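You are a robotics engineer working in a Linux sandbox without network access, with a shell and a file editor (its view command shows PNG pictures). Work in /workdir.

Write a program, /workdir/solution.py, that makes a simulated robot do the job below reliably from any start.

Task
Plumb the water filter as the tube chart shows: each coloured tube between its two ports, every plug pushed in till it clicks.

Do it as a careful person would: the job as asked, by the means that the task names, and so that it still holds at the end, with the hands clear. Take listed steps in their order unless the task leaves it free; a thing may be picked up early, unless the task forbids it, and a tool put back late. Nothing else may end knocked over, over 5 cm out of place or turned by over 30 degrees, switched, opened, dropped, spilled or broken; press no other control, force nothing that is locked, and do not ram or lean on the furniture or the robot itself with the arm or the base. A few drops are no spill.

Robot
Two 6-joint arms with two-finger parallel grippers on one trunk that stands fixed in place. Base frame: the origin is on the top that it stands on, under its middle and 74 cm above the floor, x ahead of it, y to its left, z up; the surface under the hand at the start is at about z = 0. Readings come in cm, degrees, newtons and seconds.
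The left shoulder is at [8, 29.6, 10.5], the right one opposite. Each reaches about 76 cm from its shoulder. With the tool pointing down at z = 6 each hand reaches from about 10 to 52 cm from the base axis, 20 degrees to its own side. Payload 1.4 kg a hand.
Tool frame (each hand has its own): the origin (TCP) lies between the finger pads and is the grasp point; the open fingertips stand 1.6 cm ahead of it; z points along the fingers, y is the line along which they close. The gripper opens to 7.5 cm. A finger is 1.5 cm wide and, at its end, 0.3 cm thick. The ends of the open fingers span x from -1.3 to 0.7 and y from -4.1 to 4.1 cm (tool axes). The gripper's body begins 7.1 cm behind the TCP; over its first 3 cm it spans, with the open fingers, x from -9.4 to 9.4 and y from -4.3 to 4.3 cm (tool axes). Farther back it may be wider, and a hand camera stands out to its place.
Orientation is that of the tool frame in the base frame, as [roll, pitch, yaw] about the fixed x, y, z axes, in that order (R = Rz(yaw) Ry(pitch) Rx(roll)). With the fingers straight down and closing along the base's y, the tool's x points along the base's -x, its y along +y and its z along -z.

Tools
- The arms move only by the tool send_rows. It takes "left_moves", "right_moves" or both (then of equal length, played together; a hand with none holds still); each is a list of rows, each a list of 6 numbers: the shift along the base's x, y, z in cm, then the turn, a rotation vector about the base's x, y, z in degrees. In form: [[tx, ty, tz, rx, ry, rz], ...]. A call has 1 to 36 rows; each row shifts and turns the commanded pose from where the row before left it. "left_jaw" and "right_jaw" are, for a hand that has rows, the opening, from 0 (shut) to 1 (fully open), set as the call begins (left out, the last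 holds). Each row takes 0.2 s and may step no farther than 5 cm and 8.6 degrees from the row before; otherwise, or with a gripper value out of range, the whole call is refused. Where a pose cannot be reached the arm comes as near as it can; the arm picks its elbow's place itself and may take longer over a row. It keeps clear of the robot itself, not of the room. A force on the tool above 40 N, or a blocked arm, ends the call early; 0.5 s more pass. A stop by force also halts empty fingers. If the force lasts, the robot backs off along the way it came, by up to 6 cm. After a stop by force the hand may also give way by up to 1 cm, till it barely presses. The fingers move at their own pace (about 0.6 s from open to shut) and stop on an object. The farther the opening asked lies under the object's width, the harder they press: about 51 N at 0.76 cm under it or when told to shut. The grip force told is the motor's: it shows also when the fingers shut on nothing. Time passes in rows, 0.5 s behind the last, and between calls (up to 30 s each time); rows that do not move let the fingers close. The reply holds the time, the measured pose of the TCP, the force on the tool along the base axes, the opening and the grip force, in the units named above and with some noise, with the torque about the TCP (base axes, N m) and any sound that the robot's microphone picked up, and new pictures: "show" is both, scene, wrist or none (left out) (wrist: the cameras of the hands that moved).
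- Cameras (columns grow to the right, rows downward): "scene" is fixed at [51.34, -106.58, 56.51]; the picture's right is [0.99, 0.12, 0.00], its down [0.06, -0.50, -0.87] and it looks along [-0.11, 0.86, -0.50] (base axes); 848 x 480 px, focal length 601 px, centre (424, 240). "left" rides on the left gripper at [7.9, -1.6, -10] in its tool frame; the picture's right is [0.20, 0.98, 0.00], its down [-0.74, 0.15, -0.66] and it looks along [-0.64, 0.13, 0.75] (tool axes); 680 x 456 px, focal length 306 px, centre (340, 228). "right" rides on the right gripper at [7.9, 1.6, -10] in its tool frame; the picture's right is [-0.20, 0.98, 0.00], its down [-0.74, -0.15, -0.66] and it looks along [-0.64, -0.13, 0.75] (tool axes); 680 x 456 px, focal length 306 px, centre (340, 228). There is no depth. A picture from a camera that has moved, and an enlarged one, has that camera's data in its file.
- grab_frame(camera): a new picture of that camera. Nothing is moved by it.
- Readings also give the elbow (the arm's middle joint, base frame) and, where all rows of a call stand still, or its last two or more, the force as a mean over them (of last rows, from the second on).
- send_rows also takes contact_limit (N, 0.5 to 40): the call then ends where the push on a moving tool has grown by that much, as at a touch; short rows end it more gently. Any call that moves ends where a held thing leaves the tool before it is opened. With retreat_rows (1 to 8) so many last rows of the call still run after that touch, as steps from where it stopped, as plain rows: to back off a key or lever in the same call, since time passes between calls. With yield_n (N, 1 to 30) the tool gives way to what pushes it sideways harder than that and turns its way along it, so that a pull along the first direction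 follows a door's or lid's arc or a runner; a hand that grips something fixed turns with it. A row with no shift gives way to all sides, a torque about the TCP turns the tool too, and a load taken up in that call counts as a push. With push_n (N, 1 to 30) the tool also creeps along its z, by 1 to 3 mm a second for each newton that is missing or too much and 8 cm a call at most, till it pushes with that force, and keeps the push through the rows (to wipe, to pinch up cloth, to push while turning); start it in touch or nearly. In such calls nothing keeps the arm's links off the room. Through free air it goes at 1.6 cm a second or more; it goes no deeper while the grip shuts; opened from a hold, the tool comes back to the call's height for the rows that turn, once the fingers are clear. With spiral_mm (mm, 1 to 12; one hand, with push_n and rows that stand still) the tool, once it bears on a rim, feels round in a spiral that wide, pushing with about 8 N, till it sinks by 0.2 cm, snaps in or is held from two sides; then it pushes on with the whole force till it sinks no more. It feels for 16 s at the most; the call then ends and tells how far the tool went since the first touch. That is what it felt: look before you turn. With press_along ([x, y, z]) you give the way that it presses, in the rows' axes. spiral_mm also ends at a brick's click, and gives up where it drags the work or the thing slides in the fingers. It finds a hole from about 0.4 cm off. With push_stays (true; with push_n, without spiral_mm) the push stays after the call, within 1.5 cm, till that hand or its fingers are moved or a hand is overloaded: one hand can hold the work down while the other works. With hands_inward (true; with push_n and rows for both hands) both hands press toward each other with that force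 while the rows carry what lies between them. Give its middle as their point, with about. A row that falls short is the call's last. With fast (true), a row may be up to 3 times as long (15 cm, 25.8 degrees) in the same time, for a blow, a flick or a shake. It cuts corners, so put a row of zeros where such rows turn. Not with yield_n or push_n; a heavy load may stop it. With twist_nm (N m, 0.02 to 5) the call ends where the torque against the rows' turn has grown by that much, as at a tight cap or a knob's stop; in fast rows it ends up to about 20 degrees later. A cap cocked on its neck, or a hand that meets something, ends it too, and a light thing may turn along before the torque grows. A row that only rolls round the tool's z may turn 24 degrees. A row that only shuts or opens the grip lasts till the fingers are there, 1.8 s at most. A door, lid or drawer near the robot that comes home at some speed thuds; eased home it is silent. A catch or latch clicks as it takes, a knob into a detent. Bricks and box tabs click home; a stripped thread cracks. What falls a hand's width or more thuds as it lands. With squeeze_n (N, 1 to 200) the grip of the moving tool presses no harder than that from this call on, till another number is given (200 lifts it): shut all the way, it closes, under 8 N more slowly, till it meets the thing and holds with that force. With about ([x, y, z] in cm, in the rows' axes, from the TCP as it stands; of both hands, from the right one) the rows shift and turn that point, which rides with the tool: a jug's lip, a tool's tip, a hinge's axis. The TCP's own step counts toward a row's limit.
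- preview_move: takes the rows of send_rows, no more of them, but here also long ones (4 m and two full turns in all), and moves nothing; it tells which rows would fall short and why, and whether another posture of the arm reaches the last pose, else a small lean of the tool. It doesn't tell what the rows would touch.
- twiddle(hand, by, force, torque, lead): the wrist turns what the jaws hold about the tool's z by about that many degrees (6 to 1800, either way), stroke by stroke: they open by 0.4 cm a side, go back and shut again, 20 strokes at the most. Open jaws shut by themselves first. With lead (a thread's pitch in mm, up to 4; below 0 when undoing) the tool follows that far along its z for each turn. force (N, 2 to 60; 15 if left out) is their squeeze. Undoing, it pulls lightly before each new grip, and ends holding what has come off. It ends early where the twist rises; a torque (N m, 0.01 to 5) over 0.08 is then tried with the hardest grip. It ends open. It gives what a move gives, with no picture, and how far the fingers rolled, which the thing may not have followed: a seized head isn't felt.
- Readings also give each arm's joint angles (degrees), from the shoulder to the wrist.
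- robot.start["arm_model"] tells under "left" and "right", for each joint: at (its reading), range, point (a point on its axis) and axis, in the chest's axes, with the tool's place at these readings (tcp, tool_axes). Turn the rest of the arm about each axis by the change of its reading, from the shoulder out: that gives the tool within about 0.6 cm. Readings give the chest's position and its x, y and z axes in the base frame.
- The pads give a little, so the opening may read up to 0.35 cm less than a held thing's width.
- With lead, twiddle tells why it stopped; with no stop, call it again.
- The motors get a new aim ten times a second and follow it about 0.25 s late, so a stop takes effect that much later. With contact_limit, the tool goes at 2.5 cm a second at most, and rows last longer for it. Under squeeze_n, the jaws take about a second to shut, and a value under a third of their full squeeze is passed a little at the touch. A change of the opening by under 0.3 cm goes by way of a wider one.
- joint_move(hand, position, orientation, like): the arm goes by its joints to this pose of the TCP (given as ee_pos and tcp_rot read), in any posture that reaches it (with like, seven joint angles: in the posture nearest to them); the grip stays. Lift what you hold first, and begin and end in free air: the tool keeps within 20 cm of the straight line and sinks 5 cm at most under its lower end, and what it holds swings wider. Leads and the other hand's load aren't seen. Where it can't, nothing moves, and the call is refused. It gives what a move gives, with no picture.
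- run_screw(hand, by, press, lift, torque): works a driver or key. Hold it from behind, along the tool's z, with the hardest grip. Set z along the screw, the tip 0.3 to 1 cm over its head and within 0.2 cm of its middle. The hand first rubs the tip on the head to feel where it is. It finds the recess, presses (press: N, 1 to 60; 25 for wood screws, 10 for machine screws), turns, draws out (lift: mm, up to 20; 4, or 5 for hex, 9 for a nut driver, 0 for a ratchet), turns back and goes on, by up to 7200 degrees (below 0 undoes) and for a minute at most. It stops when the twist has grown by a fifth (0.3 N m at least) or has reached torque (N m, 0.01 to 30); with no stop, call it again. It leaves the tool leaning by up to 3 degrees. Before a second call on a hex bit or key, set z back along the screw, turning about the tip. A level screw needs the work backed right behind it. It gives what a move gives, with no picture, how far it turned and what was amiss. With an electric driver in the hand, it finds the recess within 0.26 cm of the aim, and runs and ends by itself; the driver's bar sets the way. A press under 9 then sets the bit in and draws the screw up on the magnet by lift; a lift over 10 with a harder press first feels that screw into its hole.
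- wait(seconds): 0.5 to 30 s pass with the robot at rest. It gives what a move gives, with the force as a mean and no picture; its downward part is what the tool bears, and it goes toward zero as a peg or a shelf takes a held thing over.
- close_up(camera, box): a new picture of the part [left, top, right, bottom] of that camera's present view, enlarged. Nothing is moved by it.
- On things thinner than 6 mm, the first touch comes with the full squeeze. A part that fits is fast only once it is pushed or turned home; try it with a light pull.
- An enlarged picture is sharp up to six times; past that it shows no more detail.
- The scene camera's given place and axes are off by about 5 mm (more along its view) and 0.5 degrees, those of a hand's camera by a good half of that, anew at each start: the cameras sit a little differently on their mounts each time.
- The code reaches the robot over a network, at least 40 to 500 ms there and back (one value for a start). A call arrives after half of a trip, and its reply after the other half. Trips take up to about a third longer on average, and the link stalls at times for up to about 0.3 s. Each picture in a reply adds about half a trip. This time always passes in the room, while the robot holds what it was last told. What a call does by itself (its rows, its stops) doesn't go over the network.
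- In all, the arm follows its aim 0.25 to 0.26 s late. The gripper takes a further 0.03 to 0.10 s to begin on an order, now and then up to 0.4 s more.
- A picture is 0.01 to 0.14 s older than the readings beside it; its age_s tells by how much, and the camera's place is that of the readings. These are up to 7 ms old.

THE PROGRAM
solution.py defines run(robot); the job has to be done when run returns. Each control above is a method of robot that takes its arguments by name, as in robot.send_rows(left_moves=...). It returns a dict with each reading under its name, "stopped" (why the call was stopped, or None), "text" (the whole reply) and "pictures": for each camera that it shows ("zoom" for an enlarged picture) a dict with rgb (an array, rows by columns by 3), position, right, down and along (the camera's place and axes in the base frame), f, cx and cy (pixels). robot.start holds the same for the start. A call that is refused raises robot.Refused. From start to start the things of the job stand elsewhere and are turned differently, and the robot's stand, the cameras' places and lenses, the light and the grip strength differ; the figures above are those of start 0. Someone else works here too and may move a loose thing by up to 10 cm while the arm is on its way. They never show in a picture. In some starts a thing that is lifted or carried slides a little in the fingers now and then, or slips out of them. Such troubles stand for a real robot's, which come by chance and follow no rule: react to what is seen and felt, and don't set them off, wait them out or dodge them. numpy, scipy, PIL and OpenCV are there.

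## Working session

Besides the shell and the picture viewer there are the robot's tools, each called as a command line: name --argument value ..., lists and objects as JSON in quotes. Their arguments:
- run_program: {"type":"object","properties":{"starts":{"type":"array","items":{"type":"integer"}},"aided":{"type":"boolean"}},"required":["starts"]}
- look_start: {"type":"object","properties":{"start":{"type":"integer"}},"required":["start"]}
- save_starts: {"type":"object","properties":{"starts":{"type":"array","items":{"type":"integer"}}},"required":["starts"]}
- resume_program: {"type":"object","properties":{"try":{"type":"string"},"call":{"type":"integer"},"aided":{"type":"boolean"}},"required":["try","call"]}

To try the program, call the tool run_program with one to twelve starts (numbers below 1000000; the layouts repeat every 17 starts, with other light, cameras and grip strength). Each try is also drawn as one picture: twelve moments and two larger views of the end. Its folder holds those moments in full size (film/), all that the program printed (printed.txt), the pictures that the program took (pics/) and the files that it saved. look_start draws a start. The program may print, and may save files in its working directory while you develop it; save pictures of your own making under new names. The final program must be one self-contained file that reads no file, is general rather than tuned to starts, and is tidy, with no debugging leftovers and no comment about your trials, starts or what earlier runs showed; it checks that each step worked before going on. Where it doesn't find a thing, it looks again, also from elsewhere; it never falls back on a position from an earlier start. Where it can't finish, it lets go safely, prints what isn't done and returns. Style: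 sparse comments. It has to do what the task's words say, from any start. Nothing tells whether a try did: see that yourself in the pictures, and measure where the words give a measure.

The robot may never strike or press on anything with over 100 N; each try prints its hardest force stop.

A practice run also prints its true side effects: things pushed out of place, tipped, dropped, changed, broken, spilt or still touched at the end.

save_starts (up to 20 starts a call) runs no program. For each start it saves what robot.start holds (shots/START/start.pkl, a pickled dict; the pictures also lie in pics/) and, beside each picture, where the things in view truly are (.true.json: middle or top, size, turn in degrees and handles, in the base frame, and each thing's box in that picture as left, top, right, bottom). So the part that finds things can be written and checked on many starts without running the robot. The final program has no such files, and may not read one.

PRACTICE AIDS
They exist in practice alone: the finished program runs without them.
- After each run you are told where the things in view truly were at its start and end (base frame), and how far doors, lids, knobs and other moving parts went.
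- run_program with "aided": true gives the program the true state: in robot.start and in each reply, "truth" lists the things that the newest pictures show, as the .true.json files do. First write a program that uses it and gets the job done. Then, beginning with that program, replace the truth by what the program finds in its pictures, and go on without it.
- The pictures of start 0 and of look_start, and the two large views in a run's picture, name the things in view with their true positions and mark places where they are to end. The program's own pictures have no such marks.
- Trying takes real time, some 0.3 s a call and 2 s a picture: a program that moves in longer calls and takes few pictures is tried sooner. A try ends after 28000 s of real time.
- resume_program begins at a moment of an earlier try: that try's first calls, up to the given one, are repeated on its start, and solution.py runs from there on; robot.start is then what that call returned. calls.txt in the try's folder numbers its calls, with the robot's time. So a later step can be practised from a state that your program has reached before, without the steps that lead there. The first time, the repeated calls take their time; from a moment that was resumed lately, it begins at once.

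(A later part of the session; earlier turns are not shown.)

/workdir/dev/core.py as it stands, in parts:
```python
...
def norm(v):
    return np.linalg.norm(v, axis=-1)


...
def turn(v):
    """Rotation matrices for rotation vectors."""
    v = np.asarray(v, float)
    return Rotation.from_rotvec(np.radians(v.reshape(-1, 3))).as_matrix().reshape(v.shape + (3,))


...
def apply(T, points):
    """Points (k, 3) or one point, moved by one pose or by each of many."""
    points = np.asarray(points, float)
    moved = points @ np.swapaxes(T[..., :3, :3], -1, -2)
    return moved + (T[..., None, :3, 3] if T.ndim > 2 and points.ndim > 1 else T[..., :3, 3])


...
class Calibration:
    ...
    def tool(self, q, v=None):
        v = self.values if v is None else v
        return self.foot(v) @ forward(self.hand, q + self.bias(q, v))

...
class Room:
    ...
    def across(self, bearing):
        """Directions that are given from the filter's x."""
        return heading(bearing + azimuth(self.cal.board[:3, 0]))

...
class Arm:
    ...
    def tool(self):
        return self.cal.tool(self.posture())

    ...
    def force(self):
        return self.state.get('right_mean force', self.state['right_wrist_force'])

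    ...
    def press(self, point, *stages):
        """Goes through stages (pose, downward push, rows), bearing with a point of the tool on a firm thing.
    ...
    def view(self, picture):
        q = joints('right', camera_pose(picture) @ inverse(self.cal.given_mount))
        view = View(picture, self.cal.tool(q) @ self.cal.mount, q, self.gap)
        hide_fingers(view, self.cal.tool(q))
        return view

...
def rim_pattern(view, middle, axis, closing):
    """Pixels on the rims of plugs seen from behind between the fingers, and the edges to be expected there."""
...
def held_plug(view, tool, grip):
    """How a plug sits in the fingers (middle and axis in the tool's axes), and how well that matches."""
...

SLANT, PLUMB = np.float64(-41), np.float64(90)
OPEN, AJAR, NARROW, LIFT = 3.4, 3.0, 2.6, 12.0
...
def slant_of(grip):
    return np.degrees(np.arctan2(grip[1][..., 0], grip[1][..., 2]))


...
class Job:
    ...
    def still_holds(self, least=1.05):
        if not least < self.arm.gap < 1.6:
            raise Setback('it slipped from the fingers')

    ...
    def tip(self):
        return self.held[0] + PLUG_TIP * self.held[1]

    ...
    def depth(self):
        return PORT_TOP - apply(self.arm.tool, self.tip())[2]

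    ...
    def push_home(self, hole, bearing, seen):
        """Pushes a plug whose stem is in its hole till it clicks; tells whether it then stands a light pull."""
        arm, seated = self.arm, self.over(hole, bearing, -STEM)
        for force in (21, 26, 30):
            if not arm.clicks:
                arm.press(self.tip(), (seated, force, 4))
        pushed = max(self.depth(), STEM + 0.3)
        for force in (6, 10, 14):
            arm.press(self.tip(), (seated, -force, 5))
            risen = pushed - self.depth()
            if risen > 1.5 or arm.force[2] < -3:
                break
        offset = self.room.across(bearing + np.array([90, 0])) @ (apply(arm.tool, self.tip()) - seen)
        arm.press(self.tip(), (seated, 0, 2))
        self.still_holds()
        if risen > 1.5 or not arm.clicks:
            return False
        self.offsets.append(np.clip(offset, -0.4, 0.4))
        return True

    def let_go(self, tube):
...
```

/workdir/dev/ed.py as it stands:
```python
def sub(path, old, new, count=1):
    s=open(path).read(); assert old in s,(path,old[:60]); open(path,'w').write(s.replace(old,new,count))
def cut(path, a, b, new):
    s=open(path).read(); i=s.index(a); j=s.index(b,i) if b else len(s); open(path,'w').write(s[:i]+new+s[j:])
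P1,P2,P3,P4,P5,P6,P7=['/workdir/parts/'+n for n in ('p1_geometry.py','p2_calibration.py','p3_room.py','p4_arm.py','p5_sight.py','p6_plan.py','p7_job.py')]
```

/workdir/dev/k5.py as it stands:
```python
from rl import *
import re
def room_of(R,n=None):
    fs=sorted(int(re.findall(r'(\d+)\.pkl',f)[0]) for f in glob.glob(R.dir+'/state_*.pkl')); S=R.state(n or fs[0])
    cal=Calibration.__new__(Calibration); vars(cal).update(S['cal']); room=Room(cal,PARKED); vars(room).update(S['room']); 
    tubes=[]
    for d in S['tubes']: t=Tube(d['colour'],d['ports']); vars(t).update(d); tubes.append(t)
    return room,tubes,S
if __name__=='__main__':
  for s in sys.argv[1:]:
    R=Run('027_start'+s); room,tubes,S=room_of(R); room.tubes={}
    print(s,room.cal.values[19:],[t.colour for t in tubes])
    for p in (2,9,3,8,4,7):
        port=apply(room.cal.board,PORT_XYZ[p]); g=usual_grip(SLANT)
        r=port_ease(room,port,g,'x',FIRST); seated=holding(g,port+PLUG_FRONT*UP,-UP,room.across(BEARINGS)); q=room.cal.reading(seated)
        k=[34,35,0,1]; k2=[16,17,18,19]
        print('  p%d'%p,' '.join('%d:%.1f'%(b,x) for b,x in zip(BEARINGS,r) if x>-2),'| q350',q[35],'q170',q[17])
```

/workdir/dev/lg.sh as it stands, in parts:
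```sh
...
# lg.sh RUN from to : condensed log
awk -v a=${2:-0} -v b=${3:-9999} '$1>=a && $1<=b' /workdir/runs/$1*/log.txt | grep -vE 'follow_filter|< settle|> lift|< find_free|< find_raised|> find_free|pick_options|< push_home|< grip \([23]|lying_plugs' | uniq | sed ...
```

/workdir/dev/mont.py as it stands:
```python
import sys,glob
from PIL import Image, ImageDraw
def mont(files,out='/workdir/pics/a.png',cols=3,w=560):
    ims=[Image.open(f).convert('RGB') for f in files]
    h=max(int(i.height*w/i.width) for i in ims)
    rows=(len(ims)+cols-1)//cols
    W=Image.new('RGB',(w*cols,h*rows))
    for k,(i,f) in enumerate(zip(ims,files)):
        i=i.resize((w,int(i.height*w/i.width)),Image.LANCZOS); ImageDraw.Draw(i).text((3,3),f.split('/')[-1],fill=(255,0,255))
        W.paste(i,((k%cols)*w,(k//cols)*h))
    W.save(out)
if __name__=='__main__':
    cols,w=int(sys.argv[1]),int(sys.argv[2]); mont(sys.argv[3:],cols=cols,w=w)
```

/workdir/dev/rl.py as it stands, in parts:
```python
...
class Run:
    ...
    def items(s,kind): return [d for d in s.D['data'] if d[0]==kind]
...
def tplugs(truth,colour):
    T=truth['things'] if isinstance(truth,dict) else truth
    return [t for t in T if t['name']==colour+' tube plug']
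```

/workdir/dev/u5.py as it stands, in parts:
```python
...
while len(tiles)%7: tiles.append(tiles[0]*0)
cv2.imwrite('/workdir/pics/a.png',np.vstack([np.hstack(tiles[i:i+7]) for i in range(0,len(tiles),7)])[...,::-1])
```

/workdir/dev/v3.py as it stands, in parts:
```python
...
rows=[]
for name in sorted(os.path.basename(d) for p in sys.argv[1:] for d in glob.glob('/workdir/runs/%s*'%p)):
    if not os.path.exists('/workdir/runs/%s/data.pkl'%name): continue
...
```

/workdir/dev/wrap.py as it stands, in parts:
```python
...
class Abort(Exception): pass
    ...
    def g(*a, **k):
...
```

```bash
cd /workdir/dev; cat > e13d.py <<'E'
from ed import *
sub(P7,"""        for force in (6, 10, 14):
            arm.press(self.tip(), (seated, -force, 5))
            risen = pushed - self.depth()
            if risen > 1.5 or arm.force[2] < -3:
                break
        offset = self.room.across(bearing + np.array([90, 0])) @ (apply(arm.tool, self.tip()) - seen)
        arm.press(self.tip(), (seated, 0, 2))
        self.still_holds()
        if risen > 1.5 or not arm.clicks:
            return False
        self.offsets.append(np.clip(offset, -0.4, 0.4))
        return True
""","""        for force in (4.5, 8, 12):
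            arm.press(self.tip(), (seated, -force, 5))
            risen = pushed - self.depth()
            if risen > 1.5 or arm.force[2] < -2:
                break
        holds = arm.clicks > 0 and risen < 1.5
        if holds:
            offset = self.room.across(bearing + np.array([90, 0])) @ (apply(arm.tool, self.tip()) - seen)
            self.offsets.append(np.clip(offset, -0.4, 0.4))
            arm.press(self.tip(), (seated, 21, 5))  # the pull may have drawn it up a little
        arm.press(self.tip(), (seated, 0, 4))
        self.still_holds()
        return holds
""")
E
python3 e13d.py; grep -n " x " ../runs/036_*/log.txt | grep -v "x take\|x lift" | cut -c1-150; grep -hE "  ! " ../runs/036_*/log.txt | grep -v snap | cut -c1-200
```

```text
../runs/036_start105/log.txt:144: 114  267  x seat its plug is too far askew in the fingers
../runs/036_start116/log.txt:153: 173  350  x seat its plug did not go in
../runs/036_start117/log.txt:106:  99  209  x seat its plug did not go in
 376  786      ! stopped in row 9 (right hand): the held thing left the tool; the commanded pose is now the measured one [] F [-0.1, -0.1, 0.1] at [25.29, -1.04, 13.18]
 456  920      ! stopped in row 8 (right hand): the held thing left the tool; the commanded pose is now the measured one [] F [0.1, 0.9, -0.6] at [36.33, -1.49, 12.71]
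  51  142      !  ["right hand out of reach, approached as far as the arm can: row 3 (row 3: the arm would meet the robot's body; short by 1.2 cm and 0.0 degrees)"] F [8.5, -2.2, 8.2] at [19.65, -33.1
 134  311      ! stopped in row 9 (right hand): the held thing left the tool; the commanded pose is now the measured one [] F [-0.6, -0.1, 0.2] at [15.27, 2.61, 12.93]
```

```bash
cd /workdir/dev; f(){ awk -v a=$2 -v b=$3 '$1>=a && $1<=b' ../runs/$1/log.txt | grep -v "settle\|follow_filter\|travel" | sed -E 's/np.int64//g; s/np.float64//g; s/\[ +/[/g; s/ +/ /g' | cut -c1-${W:-175}; echo; }; f 036_start116 95 176; f 036_start117 45 102
```

```text
 97 216 < depth = 0.03 f -0.02 s 0.34 F [0.53, -0.04, 9.95] T [-0.1, 0.03, 0.01] w 1.35
 100 221 < depth = 0.06 f 0.05 s -0.05 F [-0.36, -0.21, 9.06] T [-0.09, -0.02, 0.02] w 1.35
 104 228 < depth = 1.20 f -0.91 s -0.31 F [1.84, 0.01, 6.44] T [-0.05, -0.02, 0.01] w 1.35
 105 228 < hanging_plug = ([36.82 -16.42 8.37] [0.2 -0.02 -0.98] 0.41) [41.7, -18.2, 7.0] y68 t12 [38.4, -13.4, 4.6] y64 t9 
 105 228 < other_plug (red [36.76 -16.16 8.5 ]) = [36.82 -16.42 0. ] 
 108 235 < depth = 2.21 f -1.15 s -0.78 F [-0.07, 0.42, 28.44] T [0.04, -0.04, -0.03] w 1.35
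 109 237 < depth = 0.27 f -0.03 s 0.62 F [-0.81, -0.92, -1.48] T [-0.09, 0.04, -0.02] w 1.35
 110 238 < push_home = False [-0.04 0. ] 
 110 238 < depth = 1.06 f -0.42 s 0.19 F [0.22, -0.31, 1.26] T [-0.09, 0.0, -0.03] w 1.35
 112 241 < sight_hole (red 11) = [40.92 -16.69 6.1 ] off [-0.08 -0.07 0. ] 
 113 241 < held_plug = (([-0.93 0. 1.89] [-0.51 0. 0.86]) 1.47) from [-0.35 0. 1.71] th -19.7 -> -30.8 [41.4, -21.0, 10.9] y68 t11 [38.0, -17.8, 8.6] y65 t11 
 113 241 > land (red [40.92 -16.69 6.1 ] 0.00 [-0.08 0.08 -0. ])
 115 245 < hanging_plug = ([37.21 -16.17 9.76] [0.32 0.06 -0.95] 0.41) [42.2, -17.4, 11.0] y69 t1 [38.4, -15.6, 9.2] y69 t11 
 115 245 < other_plug (red) = [37.21 -16.17 0. ] 
 121 256 < depth = 0.36 f -0.49 s -0.06 F [0.36, 0.22, 8.84] T [-0.02, 0.03, 0.0] w 1.35
 123 260 < depth = 0.36 f -0.47 s -0.19 F [1.34, -0.42, 8.18] T [-0.03, 0.01, 0.0] w 1.35
 127 267 < depth = 0.42 f -0.49 s 0.15 F [-1.18, -0.27, 8.9] T [-0.02, 0.01, 0.01] w 1.35
 129 272 < depth = 0.36 f -0.40 s -0.40 F [0.49, -0.08, 8.24] T [-0.03, 0.05, -0.01] w 1.35
 133 279 < depth = 0.37 f -0.70 s -0.13 F [1.22, -0.33, 9.29] T [0.0, 0.03, -0.01] w 1.35
 137 286 < depth = 0.37 f -0.28 s 0.41 F [0.4, -1.65, 9.02] T [-0.06, 0.02, -0.06] w 1.35
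 141 293 < depth = 0.36 f -0.33 s -0.20 F [0.45, -0.3, 8.97] T [-0.03, 0.07, 0.04] w 1.35
 144 297 < sight_hole (red 11) = [40.92 -16.64 6.1 ] off [-0.07 -0.02 0. ] 
 145 297 < held_plug = (([-0.88 0. 1.8 ] [-0.52 0. 0.85]) 1.45) from [-0.93 0. 1.89] th -30.8 -> -31.4 [41.8, -20.8, 11.5] y69 t1 [38.1, -18.9, 9.7] y69 t10 
 145 297 > land (red [40.92 -16.64 6.1 ] 0.00 [-0.08 0.03 -0. ])
 147 301 < hanging_plug = ([37.18 -16.43 9.73] [0.3 -0.1 -0.95] 0.36) [42.2, -17.2, 10.9] y69 t0 [38.4, -15.5, 9.1] y69 t11 
 147 301 < other_plug (red) = [37.18 -16.43 0. ] 
 151 309 < depth = 0.26 f -0.31 s 0.21 F [1.1, -0.03, 8.68] T [-0.02, 0.0, 0.03] w 1.35
 155 316 < depth = 0.27 f 0.25 s -0.03 F [-0.52, 0.02, 8.32] T [-0.01, 0.0, 0.0] w 1.35
 158 322 < depth = 0.31 f -0.10 s -0.42 F [-1.04, 0.59, 8.24] T [-0.02, 0.0, -0.06] w 1.35
 161 328 < depth = 0.29 f -0.58 s 0.06 F [1.33, -0.08, 9.61] T [-0.03, 0.07, 0.02] w 1.35
 164 333 < depth = 0.33 f 0.14 s 0.25 F [-0.51, -0.43, 8.92] T [-0.02, 0.03, -0.02] w 1.35
 167 339 < depth = 0.31 f 0.18 s -0.49 F [-0.57, 0.0, 7.87] T [-0.03, 0.02, 0.02] w 1.35
 171 346 < depth = 0.30 f 0.15 s -0.12 F [2.21, -0.48, 9.33] T [-0.04, 0.04, 0.04] w 1.35
 173 350 x seat its plug did not go in
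 173 350 > let_go (red)
 173 350 > lift (red)
 174 351 > lay_down (red [35.4 -66.04 1.86])

 47 125 < depth = 1.20 f -0.58 s -0.35 F [-1.35, 0.31, 5.52] T [0.04, -0.01, 0.0] w 1.27
 48 125 < hanging_plug = ([42.63 -21.23 6.57] [0.32 -0.35 -0.88] 0.18) [46.0, -18.4, 7.1] y48 t30 [43.9, -12.8, 3.1] y44 t20 
 48 125 < other_plug (red [41.45 -17.17 8.5 ]) = [41.45 -17.17 0. ] 
 51 131 < depth = 2.31 f -0.71 s -0.80 F [-0.78, 0.13, 27.57] T [0.2, -0.05, -0.02] w 1.27
 53 135 < push_home = False [-0.04 0. ] 
 53 135 < depth = 0.02 f 0.37 s 0.45 F [0.79, -0.85, 3.4] T [-0.07, 0.01, 0.01] w 1.27
 55 137 < sight_hole (red 11) = [45.58 -17.52 6.1 ] off [-0.13 -0.11 -0. ] 
 56 137 < held_plug = (([-0.3 -0. 1.89] [-0.85 -0. 0.53]) 0.89) from [-0.22 0. 1.51] th -40.7 -> -58.1 [45.1, -21.9, 10.6] y48 t30 [42.9, -14.7, 5.5] y41 t14 
 56 137 > land (red [45.58 -17.52 6.1 ] 350.00 [-0.07 -0.44 -0. ])
 58 141 < hanging_plug = ([42.27 -17.4 9.19] [0.3 -0.03 -0.95] 0.14) [46.6, -19.3, 10.5] y47 t29 [44.1, -13.6, 5.9] y42 t20 
 58 141 < other_plug (red) = [41.45 -17.72 0. ] 
 64 151 < depth = 1.22 f -0.46 s -0.20 F [1.88, -0.46, 7.76] T [0.04, -0.01, 0.01] w 1.28
 65 151 < hanging_plug = ([42.97 -21.31 7.15] [0.33 -0.32 -0.89] 0.17) [46.2, -18.6, 7.1] y47 t29 [43.9, -12.8, 3.1] y43 t19 
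 65 151 < other_plug (red [41.47 -17.26 8.5 ]) = [41.47 -17.26 0. ] 
 68 157 < depth = 2.32 f -0.63 s -0.61 F [0.99, 1.29, 28.25] T [0.15, 0.02, -0.03] w 1.28
 70 161 < push_home = False [-0.04 0. ] 
 70 161 < depth = 0.98 f -0.05 s 0.27 F [-0.09, -0.23, 0.76] T [-0.01, 0.0, -0.01] w 1.28
 72 163 < sight_hole (red 11) = [45.58 -17.5 6.1 ] off [-0.12 -0.09 0. ] 
 73 163 < held_plug = (([-0.37 -0. 2.11] [-0.83 -0. 0.56]) 0.87) from [-0.22 0. 1.51] th -40.7 -> -56.3 [45.5, -21.9, 11.2] y46 t29 [43.4, -14.7, 6.3] y40 t14 
 73 163 > land (red [45.58 -17.5 6.1 ] 350.00 [-0.07 -0.46 -0. ])
 75 168 < hanging_plug = ([42.12 -17.35 9.09] [0.3 -0.03 -0.95] 0.16) [46.5, -19.2, 10.4] y46 t29 [44.1, -13.5, 5.8] y42 t20 
 75 168 < other_plug (red) = [41.4 -17.65 0. ] 
 79 175 < depth = 1.23 f -0.45 s -0.27 F [0.23, -0.25, 6.56] T [0.0, 0.04, 0.01] w 1.28
 82 180 < depth = 2.35 f -0.63 s -0.62 F [-0.35, 0.37, 29.0] T [0.16, -0.01, 0.02] w 1.28
 84 184 < push_home = False [-0.04 0. ] 
 84 184 < depth = 0.05 f 0.57 s 0.49 F [0.02, -0.7, 2.79] T [-0.02, 0.01, -0.02] w 1.28
 86 186 < sight_hole (red 11) = [45.57 -17.48 6.1 ] off [-0.13 -0.08 0. ] 
 87 186 < held_plug = (([-0.35 -0. 1.83] [-0.87 -0. 0.49]) 0.92) from [-0.22 0. 1.51] th -40.7 -> -60.8 [45.3, -22.3, 10.3] y45 t31 [43.5, -14.7, 5.1] y38 t14 
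 87 186 > land (red [45.57 -17.48 6.1 ] 350.00 [-0.06 -0.47 -0. ])
 89 191 < hanging_plug = ([42.05 -17.5 9.34] [0.29 -0.03 -0.96] 0.15) [46.4, -19.3, 10.3] y45 t30 [44.0, -13.6, 5.6] y40 t20 
 89 191 < other_plug (red) = [41.25 -17.75 0. ] 
 93 198 < depth = 1.21 f -0.40 s -0.32 F [0.92, 0.15, 6.15] T [0.03, -0.02, 0.0] w 1.28
 96 204 < depth = 2.33 f -0.55 s -0.68 F [0.83, 1.05, 26.99] T [0.14, -0.02, -0.03] w 1.27
 98 207 < push_home = False [-0.04 0. ] 
 98 207 < depth = 0.04 f 0.67 s 0.35 F [-2.14, 0.31, 2.22] T [-0.02, 0.03, -0.01] w 1.27
 99 209 x seat its plug did not go in
 99 209 > let_go (red)
 99 209 > lift (red)
 100 211 > lay_down (red [38.28 -55.16 1.74])
```

```bash
cd /workdir/dev; f(){ awk -v a=$2 -v b=$3 '$1>=a && $1<=b' ../runs/$1/log.txt | grep -v "settle\|follow_filter\|travel" | sed -E 's/np.int64//g; s/np.float64//g; s/\[ +/[/g; s/ +/ /g' | cut -c1-${W:-175}; echo; }; f 036_start116 16 95 | grep -v "hanging_plug\|other_plug"; f 036_start117 16 45; f 036_start105 100 116; cat pm.py
```

```text
 16 36 < calibrate = True [-0.26 -1.07 -0.15 0. -0.06 0.39 1.92 -1.48 -0.8 0.21 0.38 0.11 0.01 0.17 0.09 0.03 0.11 0.46 0.43 31.33 -26.78 -6.28] [6.8s]
 16 36 < read_chart = ([53.97 -26.53 0. ] {red:[0 11] orange:[1 10]}) [1.2s]
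 16 36 < lying_plugs = (([37.61 -58.17 0.75] [-0.04 1. 0. ] 0.83) ([32.41 -58.25 0.75] [-0.06 1. 0. ] 0.80)) [0.6s]
 16 36 < lying_plugs = (([45.4 1.87 0.75] [-0.25 -0.97 0. ] 0.85) ([50.41 0.33 0.75] [-0.27 -0.96 0. ] 0.82)) [0.6s]
 16 36 < lying_plugs = (([16.35 -55.87 0.75] [-0.29 0.96 0. ] 0.88) ([21.38 -54.46 0.75] [-0.29 0.96 0. ] 0.85)) [0.5s]
 16 36 < lying_plugs = (([21.04 2.98 0.75] [0.38 -0.92 0. ] 0.79) ([25.84 4.99 0.75] [0.38 -0.92 0. ] 0.78)) [0.6s]
 16 36 < lying_plugs = (([35.89 0.71 0.75] [0.39 -0.92 0. ] 0.86) ([40.67 2.68 0.75] [0.38 -0.93 0. ] 0.84)) [0.6s]
 16 36 < lying_plugs = (([44.2 -57.07 0.75] [0.27 0.96 0. ] 0.66) ([49.24 -58.72 0.75] [0.34 0.94 0. ] 0.59)) [0.5s]
 16 36 < first_ports = {1:(1.76 11 220.00) -1:(2.99 11 0.00)} [0.7s]
 16 36 < first_ports = {1:(2.93 1 10.00) -1:(2.57 10 0.00)} [0.7s]
 16 36 < first_ports = {1:(2.51 2 0.00) -1:(2.48 9 340.00)} [1.1s]
 16 36 < first_ports = {-1:(2.09 8 330.00)} 
 16 36 < first_ports = {-1:(2.14 7 320.00)} [0.7s]
 16 36 < first_ports = {1:(-0.56 6 170.00) -1:(2.05 6 290.00)} [0.9s]
 16 36 < first_ports = {1:(1.25 11 220.00) -1:(0.87 11 240.00)} [1.3s]
 16 36 < first_ports = {1:(1.62 10 210.00) -1:(-0.62 1 250.00)} [1.2s]
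 16 36 < first_ports = {1:(2.16 9 200.00) -1:(-1.07 2 250.00)} [1.2s]
 16 36 < first_ports = {1:(2.30 8 190.00) -1:(-2.39 8 200.00)} 
 16 36 < first_ports = {1:(1.53 7 190.00) -1:(1.59 7 320.00)} [0.9s]
 16 36 < first_ports = {1:(2.08 6 180.00) -1:(2.20 6 290.00)} [0.8s]
 16 36 < first_ports = {1:(1.76 11 220.00) -1:(2.99 11 0.00)} [0.7s]
 16 36 < first_ports = {1:(2.93 1 10.00) -1:(2.81 10 350.00)} [0.7s]
 16 36 < first_ports = {1:(2.51 2 0.00) -1:(2.51 9 340.00)} [1.1s]
 16 36 < plumbing_order = (red orange yellow green black blue) [13.0s]
 16 36 == step red [] cpu 25 real 145
 16 36 > find_free (red)
 18 66 < lying_plugs = (([37.44 -58.28 0.75] [-0.02 1. 0. ] 0.86) ([32.17 -58.39 0.75] [-0.03 1. 0. ] 0.77)) [33.5, -57.7, 0.8] y6 t90 [38.7, -57.6, 0.8] y177 t90 
 18 66 < find_free = (([37.44 -58.28 0.75] [-0.02 1. 0. ] 0.86) ([32.17 -58.39 0.75] [-0.03 1. 0. ] 0.77)) 
 18 66 < first_ports = {1:(1.76 11 220.00) -1:(2.99 11 0.00)} [1.2s]
 18 66 < pick_options = [(0.95, -1, 105, 0, 0), (0.95, 1, 105, 0, 0), (0.88, 1, 120, 0, 0), (0.83, 1, 95, 0, 0), (0.71, -1, 120, 0, -10)] 
 18 66 > take (red ([37.44 -58.28 0.75] [-0.02 1. 0. ] 0.86) 105.00 0.00 0.00 (([32.17 -58.39 0.75] [-0.03 1. 0. ] 0.77)))
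 20 72 confirm ([37.66 -58.36 0.75] [-0.02 1. 0. ] [0.81]) from ([37.44 -58.28 0.75] [-0.02 1. 0. ]) [33.5, -57.7, 0.8] y6 t90 [38.7, -57.6, 0.8] y177 t90
 25 80 < grip (0.00) = 1.32 
 25 80 > lift (red)
 26 82 > lay_down (red [32.51 -54.28 2.03])
 30 90 < grip (2.60) = 2.63 
 31 92 == step red [] cpu 28 real 207
 31 92 > find_free (red)
 33 94 < lying_plugs = (([32.47 -54.52 0.75] [-0.2 0.98 0. ] 0.90) ([27.19 -55.69 0.75] [-0.22 0.98 0. ] 0.84)) [28.1, -55.0, 0.8] y15 t90 [33.3, -53.8, 0.8] y-176 t90 
 33 94 < find_free = (([32.47 -54.52 0.75] [-0.2 0.98 0. ] 0.90) ([27.19 -55.69 0.75] [-0.22 0.98 0. ] 0.84)) 
 33 94 < pick_options = [(0.95, 1, 105, 0, 0), (0.95, -1, 105, 0, 0), (0.95, 1, 95, 0, 0), (0.95, -1, 95, 0, 0), (0.88, -1, 120, 0, 0)] 
 33 94 > take (red ([27.19 -55.69 0.75] [-0.22 0.98 0. ] 0.84) 95.00 0.00 0.00 (([32.47 -54.52 0.75] [-0.2 0.98 0. ] 0.90)))
 35 97 confirm ([27.24 -55.65 0.75] [-0.22 0.98 0. ] [0.9]) from ([27.19 -55.69 0.75] [-0.22 0.98 0. ]) [28.1, -55.0, 0.8] y15 t90 [33.3, -53.8, 0.8] y-176 t90
 40 105 < grip (0.00) = 1.33 
 40 105 > lift (red)
 41 107 > lay_down (red [26.57 -52.57 1.94])
 45 117 < grip (2.60) = 2.65 
 46 118 == step red [] cpu 30 real 251
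 46 118 > find_free (red)
 48 121 < lying_plugs = (([28.32 -59.15 0.75] [0.97 0.24 0. ] 0.87) ([26.75 -52.93 0.75] [0.95 0.32 0. ] 0.79)) [28.5, -52.7, 0.9] y144 t79 [30.1, -58.9, 0.8] y119 t85 
 48 121 < find_free = (([28.32 -59.15 0.75] [0.97 0.24 0. ] 0.87) ([26.75 -52.93 0.75] [0.95 0.32 0. ] 0.79)) 
 48 121 < pick_options = [(1.0, -1, -90, 0, 0), (0.97, 1, 75, 0, 0), (0.97, -1, 75, 0, 0), (0.95, 1, -75, 0, 0), (0.95, 1, -70, 0, 0)] 
 48 121 > take (red ([26.75 -52.93 0.75] [0.95 0.32 0. ] 0.79) -41.00 0.00 0.00 (([28.32 -59.15 0.75] [0.97 0.24 0. ] 0.87)))
 50 128 confirm ([26.72 -52.83 0.75] [0.97 0.24 0. ] [0.38]) from ([26.75 -52.93 0.75] [0.95 0.32 0. ]) [28.5, -52.7, 0.9] y144 t79 [30.1, -58.9, 0.8] y119 t85
 54 134 < grip (0.00) = 1.38 
 54 134 > lift (red)
 57 147 > seat (red 11 0.00 (3.50 3.90))
 58 147 < sight_hole (red 11) = [40.8 -16.47 6.1 ] off [-0.2 0.14 0. ] 
 59 147 < held_plug = (([-0.13 0. 1.15] [-0.38 0. 0.92]) 0.99) from [-0.14 0. 1.61] th -41.0 -> -22.4 [41.8, -21.6, 11.6] y68 t11 [37.7, -21.4, 9.6] y72 t12 
 59 147 > land (red [40.8 -16.47 6.1 ] 0.00 [0.02 -0.11 -0. ])
 65 159 < depth = 0.17 f -0.14 s -0.09 F [0.63, -0.52, 8.14] T [0.11, 0.05, -0.03] w 1.35
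 69 166 < depth = 0.20 f -0.09 s -0.04 F [-0.57, -1.43, 8.77] T [0.1, 0.05, 0.03] w 1.35
 73 173 < depth = 0.18 f -0.17 s -0.06 F [-0.34, -0.02, 9.01] T [0.15, -0.04, 0.01] w 1.35
 76 179 < depth = 0.24 f -0.15 s -0.05 F [0.19, 0.01, 8.23] T [0.1, 0.05, 0.02] w 1.35
 80 186 < depth = 0.18 f -0.28 s 0.03 F [0.57, 0.56, 7.87] T [0.1, 0.03, 0.03] w 1.35
 83 192 < depth = 0.19 f -0.09 s -0.02 F [-0.86, 0.41, 6.99] T [0.14, 0.03, 0.0] w 1.35
 86 197 < depth = 0.17 f -0.15 s 0.01 F [0.6, 0.16, 7.41] T [0.11, 0.02, 0.01] w 1.35
 89 201 < sight_hole (red 11) = [40.85 -16.64 6.1 ] off [-0.14 -0.02 0. ] 
 90 201 < held_plug = (([-0.35 0. 1.71] [-0.34 -0. 0.94]) 1.01) from [-0.14 0. 1.61] th -41.0 -> -19.7 [41.5, -20.9, 11.5] y68 t10 [37.5, -20.2, 9.7] y71 t11 
 90 201 > land (red [40.85 -16.64 6.1 ] 0.00 [-0.02 0.04 -0. ])

 16 35 < calibrate = True [0.14 -0.35 -0.15 -0. -0.65 0.14 1.34 -1.79 -1.46 0.4 0.01 0.04 -0.22 0.03 -0.08 0.05 0.09 0.42 0.46 37.53 -28.81 1.64] [7.8s]
 16 35 < read_chart = ([52.42 -28.98 0. ] {red:[0 11] orange:[1 10]}) [1.2s]
 16 35 < lying_plugs = (([38.11 -58.36 0.75] [-0.1 1. 0. ] 0.84) ([32.93 -58.67 0.75] [-0.09 1. 0. ] 0.82)) [0.6s]
 16 35 < lying_plugs = (([49.32 1.71 0.75] [-0.09 -1. 0. ] 0.92) ([54.53 1.21 0.75] [-0.08 -1. 0. ] 0.90)) [0.6s]
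 16 35 < lying_plugs = (([19.25 -44.7 0.75] [0.45 0.89 0. ] 0.92) ([14.64 -42.25 0.75] [0.45 0.89 0. ] 0.92)) 
 16 35 < lying_plugs = (([18.45 -1. 0.75] [0.28 -0.96 0. ] 0.86) ([23.41 0.63 0.75] [0.29 -0.96 0. ] 0.74)) [0.6s]
 16 35 < lying_plugs = (([39.68 1.37 0.75] [0.53 -0.85 0. ] 0.90) ([35.31 -1.48 0.75] [0.55 -0.84 0. ] 0.89)) [0.7s]
 16 35 < lying_plugs = (([54.43 -57.34 0.75] [0.21 0.98 0. ] 0.66) ([49.35 -56.01 0.75] [0.21 0.98 0. ] 0.66)) [0.6s]
 16 35 < first_ports = {1:(2.18 11 220.00) -1:(3.04 11 350.00)} [0.6s]
 16 35 < first_ports = {1:(3.10 1 350.00) -1:(2.74 10 340.00)} [0.7s]
 16 35 < first_ports = {1:(2.66 2 330.00) -1:(2.63 9 330.00)} [0.8s]
 16 35 < first_ports = {1:(2.12 3 320.00) -1:(2.72 8 320.00)} [0.6s]
 16 35 < first_ports = {1:(2.80 4 310.00) -1:(2.16 7 320.00)} [0.5s]
 16 35 < first_ports = {1:(2.61 5 300.00) -1:(2.19 6 290.00)} [0.8s]
 16 35 < first_ports = {1:(1.77 11 220.00) -1:(0.97 0 240.00)} [1.0s]
 16 35 < first_ports = {1:(2.26 10 200.00) -1:(-0.37 1 230.00)} [0.9s]
 16 35 < first_ports = {1:(2.80 9 200.00) -1:(0.56 2 230.00)} [0.8s]
 16 35 < first_ports = {1:(2.95 8 190.00) -1:(0.93 3 190.00)} [0.7s]
 16 35 < first_ports = {1:(2.53 7 180.00) -1:(1.95 7 310.00)} [0.8s]
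 16 35 < first_ports = {1:(2.67 6 170.00) -1:(2.34 6 290.00)} [0.7s]
 16 35 < first_ports = {1:(2.18 11 220.00) -1:(3.04 11 350.00)} [0.5s]
 16 35 < first_ports = {1:(3.10 1 350.00) -1:(2.79 10 340.00)} [0.6s]
 16 35 < first_ports = {1:(2.95 8 190.00) -1:(2.72 8 320.00)} [0.8s]
 16 35 < plumbing_order = (red orange yellow green black blue) [10.8s]
 16 35 == step red [] cpu 24 real 148
 16 35 > find_free (red)
 18 64 < lying_plugs = (([37.92 -58.23 0.75] [-0.07 1. 0. ] 0.92) ([32.69 -58.56 0.75] [-0.06 1. 0. ] 0.87)) [33.5, -58.3, 0.8] y8 t90 [38.7, -57.9, 0.8] y179 t90 
 18 64 < find_free = (([37.92 -58.23 0.75] [-0.07 1. 0. ] 0.92) ([32.69 -58.56 0.75] [-0.06 1. 0. ] 0.87)) 
 18 64 < first_ports = {1:(2.18 11 220.00) -1:(3.04 11 350.00)} [0.8s]
 18 64 < pick_options = [(0.96, -1, 105, 0, 0), (0.96, 1, 105, 0, 0), (0.88, -1, 120, 0, 0), (0.76, 1, 95, 0, 0), (0.71, 1, 120, 0, 10)] 
 18 64 > take (red ([32.69 -58.56 0.75] [-0.06 1. 0. ] 0.87) 95.00 0.00 0.00 (([37.92 -58.23 0.75] [-0.07 1. 0. ] 0.92)))
 20 70 confirm ([32.82 -58.7 0.75] [-0.08 1. 0. ] [0.93]) from ([32.69 -58.56 0.75] [-0.06 1. 0. ]) [33.5, -58.3, 0.8] y8 t90 [38.7, -57.9, 0.8] y179 t90
 23 74 < grip (0.00) = 1.32 
 23 74 > lift (red)
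 24 77 > lay_down (red [31.6 -55.06 1.89])
 28 86 < grip (2.60) = 2.60 
 29 88 == step red [] cpu 27 real 207
 29 88 > find_free (red)
 31 90 < lying_plugs = (([31.66 -55.09 0.75] [0.95 0.32 0. ] 0.95) ([33.42 -61.34 0.75] [0.98 0.2 0. ] 0.92)) [33.0, -55.3, 0.8] y-32 t90 [34.6, -61.6, 0.8] y91 t90 
 31 90 < find_free = (([31.66 -55.09 0.75] [0.95 0.32 0. ] 0.95) ([33.42 -61.34 0.75] [0.98 0.2 0. ] 0.92)) 
 31 90 < pick_options = [(0.96, -1, -75, 0, 0), (0.95, -1, -70, 0, 0), (0.95, 1, -70, 0, 0), (0.93, 1, -75, 0, 0), (0.91, 1, 65, 0, 0)] 
 31 90 > take (red ([31.66 -55.09 0.75] [0.95 0.32 0. ] 0.95) -41.00 0.00 0.00 (([33.42 -61.34 0.75] [0.98 0.2 0. ] 0.92)))
 33 97 confirm ([31.77 -55.07 0.75] [0.95 0.3 0. ] [0.64]) from ([31.66 -55.09 0.75] [0.95 0.32 0. ]) [33.0, -55.3, 0.8] y-32 t90 [34.6, -61.6, 0.8] y91 t90
 36 102 < grip (0.00) = 1.27 
 36 102 > lift (red)
 38 112 > seat (red 11 350.00 (3.50 3.90))
 39 112 < sight_hole (red 11) = [45.53 -17.28 6.1 ] off [-0.18 0.13 0. ] 
 40 112 < held_plug = (([-0.25 -0. 2.24] [-0.77 -0. 0.64]) 0.88) from [-0.22 0. 1.51] th -40.7 -> -50.6 [45.9, -22.4, 12.3] y49 t28 [43.7, -17.4, 8.2] y45 t22 
 40 112 > land (red [45.53 -17.28 6.1 ] 350.00 [-0.02 -0.64 -0. ])
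 42 116 < hanging_plug = ([41.72 -17.22 9.03] [0.29 0.01 -0.96] 0.18) [46.3, -18.9, 10.3] y49 t28 [43.8, -13.5, 6.0] y44 t20 
 42 116 < other_plug (red) = [41.16 -17.36 0. ] 

 100 236 < grip (2.60) = 2.64 
 101 238 == step black [] cpu 30 real 402
 101 238 > find_free (black)
 103 240 < lying_plugs = (([19.97 -45.73 0.75] [-0.37 -0.93 0. ] 0.83) ([16.19 -44.35 0.75] [-0.31 -0.95 0. ] 0.80)) 
 103 240 < find_free = (([19.97 -45.73 0.75] [-0.37 -0.93 0. ] 0.83) ([16.19 -44.35 0.75] [-0.31 -0.95 0. ] 0.80)) 
 103 240 < pick_options = [(0.99, -1, -90, 0, 0), (0.99, 1, -90, 0, 0), (0.97, 1, 75, 0, 0), (0.95, -1, -70, 0, 0), (0.95, 1, -70, 0, 0)] 
 103 240 > take (black ([19.97 -45.73 0.75] [-0.37 -0.93 0. ] 0.83) -41.00 0.00 0.00 (([16.19 -44.35 0.75] [-0.31 -0.95 0. ] 0.80)))
 105 249 confirm ([19.87 -45.61 0.75] [-0.31 -0.95 0. ] [0.49]) from ([19.97 -45.73 0.75] [-0.37 -0.93 0. ]) [21.0, -46.3, 0.8] y162 t90
 110 256 < grip (0.00) = 1.31 
 110 256 > lift (black)
 112 267 > seat (black 4 160.00 (3.50 3.90))
 113 267 < sight_hole (black 4) = [34.72 -29.81 6.1 ] off [0.08 -0.06 0. ] 
 114 267 < held_plug = (([-0.11 0. 1.57] [-0.8 0. 0.6]) 1.38) from [-0.11 -0. 1.61] th -40.9 -> -52.9 
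 114 267 x seat its plug is too far askew in the fingers
 114 267 > let_go (black)
 114 267 > lift (black)
 115 269 > lay_down (black [31.46 -42.4 2.08])

# pm.py RUN:n RUN:n ... : pictures from several runs, with crest lines
from rl import *
from mont import mont
fs=[];C={}
for a in sys.argv[1:]:
    name,n=a.split(':'); n=int(n); name=name if '_' in name else '027_start'+name
    R=C.setdefault(name,None) or Run(name); C[name]=R
    n=min((k for k in R.vs if k>=n)); B=flat_pose(*R.D['values'][19:])
    v=R.view(n); im=v.rgb[...,::-1].copy(); P=apply(B,PORT_XYZ)
    for k,(u,p) in enumerate(zip(v.project(P),P)):
        if abs(u).max()<2000: cv2.circle(im,tuple(np.int32(u)),2,(255,0,255),-1); cv2.putText(im,'%d'%k,tuple(np.int32(u+8)),0,.4,(255,0,255))
    fs.append('/tmp/pv%s_%d.png'%(name[-2:],n)); cv2.imwrite(fs[-1],im)
mont(fs,cols=2 if len(fs)<=4 else 3,w=680 if len(fs)<=4 else 520)
```

```bash
cd /workdir/dev; export OMP_NUM_THREADS=1 OPENBLAS_NUM_THREADS=1; cat > v4.py <<'E'
from k5 import *
import time
out=[]; tiles=[]
for name in sorted(os.path.basename(d) for p in sys.argv[1:] for d in glob.glob('/workdir/runs/%s*'%p)):
    R=Run(name)
    for d in R.items('held_plug'):
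        out.append((d[5][1],name,d[1],d[3]))
        if d[5][1]<1.12:
            v=R.view(d[2][0][0]); tool,g=d[4]; res=[]; t=time.time()
            across=np.cross([0,1,0],g[1])
            for a,s in [(0,0)]+[(a,s) for a in (-20,20) for s in (-.55,.55)]:
                ax=turn([0,a,0])@g[1]; r=held_plug(v,tool,(g[0]+1.2*(ax-g[1])+s*across,ax)); res.append(r)
            print(name,d[1],d[3],'from %.0f'%slant_of(g),' | '.join('%.2f %.0f %s'%(m,slant_of(k),k[0][::2]) for k,m in res),'true tilt',[t.get('tilt') for t in tplugs(d[6],d[3])],'%.1fs'%(time.time()-t))
            im=v.rgb.copy(); k=max(res,key=lambda r:r[1])[0]
            for gg,c in ((res[0][0],(0,255,255)),(k,(255,255,255))):
                uv,w=rim_pattern(v,apply(tool,gg[0])[None],(tool[:3,:3]@gg[1])[None],tool[:3,1])
                for q,ww in zip(uv[0],norm(w[0])):
                    if ww>0.005: cv2.circle(im,tuple(np.int32(q)),1,c,-1)
            im=cv2.resize(im[:,110:570],(300,300),interpolation=cv2.INTER_AREA); cv2.putText(im,'%s:%d'%(name[9:],d[1]),(3,14),0,.5,(255,255,0),1); tiles.append(im)
m=np.array([o[0] for o in out]); print(len(m),np.percentile(m,[0,2,5,10,25,50,100]),np.percentile([o[0] for o in out if o[3]=='black'],[0,5,10,25,50,100]))
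while len(tiles)%5: tiles.append(tiles[0]*0)
cv2.imwrite('/workdir/pics/a.png',np.vstack([np.hstack(tiles[i:i+5]) for i in range(0,min(len(tiles),20),5)])[...,::-1])
E
timeout 550 python3 v4.py 034 036
```

```text
034_start70 61 black from -41 0.76 -36 [-0.79  1.87] | 0.68 -67 [-0.98  0.38] | 0.39 -62 [0.06 1.34] | 0.82 -19 [0.01 1.35] | 0.71 -8 [0.32 1.84] true tilt [13, 4] 1.7s
034_start71 244 black from -40 1.06 -42 [-0.64  1.62] | 1.05 -42 [-0.63  1.61] | 0.71 -74 [-0.48  2.39] | 0.83 -36 [-0.55  1.82] | 0.98 -18 [-0.06  2.15] true tilt [] 2.0s
034_start80 134 black from -40 1.03 -42 [-0.44  1.4 ] | 1.03 -42 [-0.43  1.37] | 0.62 -76 [-0.02  1.72] | 0.90 -23 [0.38 1.41] | 0.90 -21 [0.37 1.49] true tilt [1] 1.7s
036_start114 336 black from -46 1.05 -46 [-1.15  1.51] | 1.04 -46 [-1.11  1.47] | 0.58 -51 [-0.68  2.14] | 0.98 -26 [-0.77  2.07] | 0.94 -14 [0.02 1.66] true tilt [] 2.0s
036_start116 59 red from -41 0.99 -22 [-0.13  1.15] | 1.05 -50 [-1.15  1.02] | 0.40 -67 [0.03 1.15] | 1.44 -29 [-0.91  1.9 ] | 0.37 -26 [0.29 2.68] true tilt [11, 12] 1.7s
036_start116 90 red from -41 1.01 -20 [-0.35  1.71] | 1.05 -54 [-1.15  0.85] | 0.54 -58 [-0.43  1.55] | 1.40 -31 [-0.98  1.97] | 0.46 -10 [0.52 3.16] true tilt [10, 11] 1.6s
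036_start117 40 red from -41 0.88 -51 [-0.25  2.24] | 0.55 -50 [-0.59  1.35] | 1.24 -69 [-0.51  1.63] | 0.91 -22 [-0.43  1.41] | 0.89 -13 [0.94 2.73] true tilt [28, 22] 1.6s
036_start117 56 red from -41 0.89 -58 [-0.3   1.89] | 0.67 -51 [-0.54  1.27] | 1.11 -69 [-0.44  1.57] | 0.88 -21 [-0.43  1.41] | 0.78 -19 [0.94 2.54] true tilt [30, 14] 1.6s
036_start117 73 red from -41 0.87 -56 [-0.37  2.11] | 0.57 -50 [-0.42  1.1 ] | 1.06 -69 [-0.39  1.48] | 0.88 -18 [-0.32  1.35] | 0.81 -16 [0.92 2.63] true tilt [29, 14] 1.8s
036_start117 87 red from -41 0.92 -61 [-0.35  1.83] | 0.64 -51 [-0.36  1.02] | 1.18 -70 [-0.45  1.54] | 0.84 -19 [-0.31  1.25] | 0.85 -16 [0.87 2.72] true tilt [31, 14] 1.5s
036_start99 55 red from -41 1.11 -24 [-0.52  1.6 ] | 1.13 -53 [-1.06  0.7 ] | 0.44 -65 [-0.64  1.6 ] | 1.54 -30 [-0.77  1.61] | 0.48 -13 [0.42 1.54] true tilt [11, 12] 1.8s
173 [0.76 0.9  1.05 1.19 1.28 1.39 1.67] [0.76 1.04 1.12 1.21 1.26 1.5 ]
```

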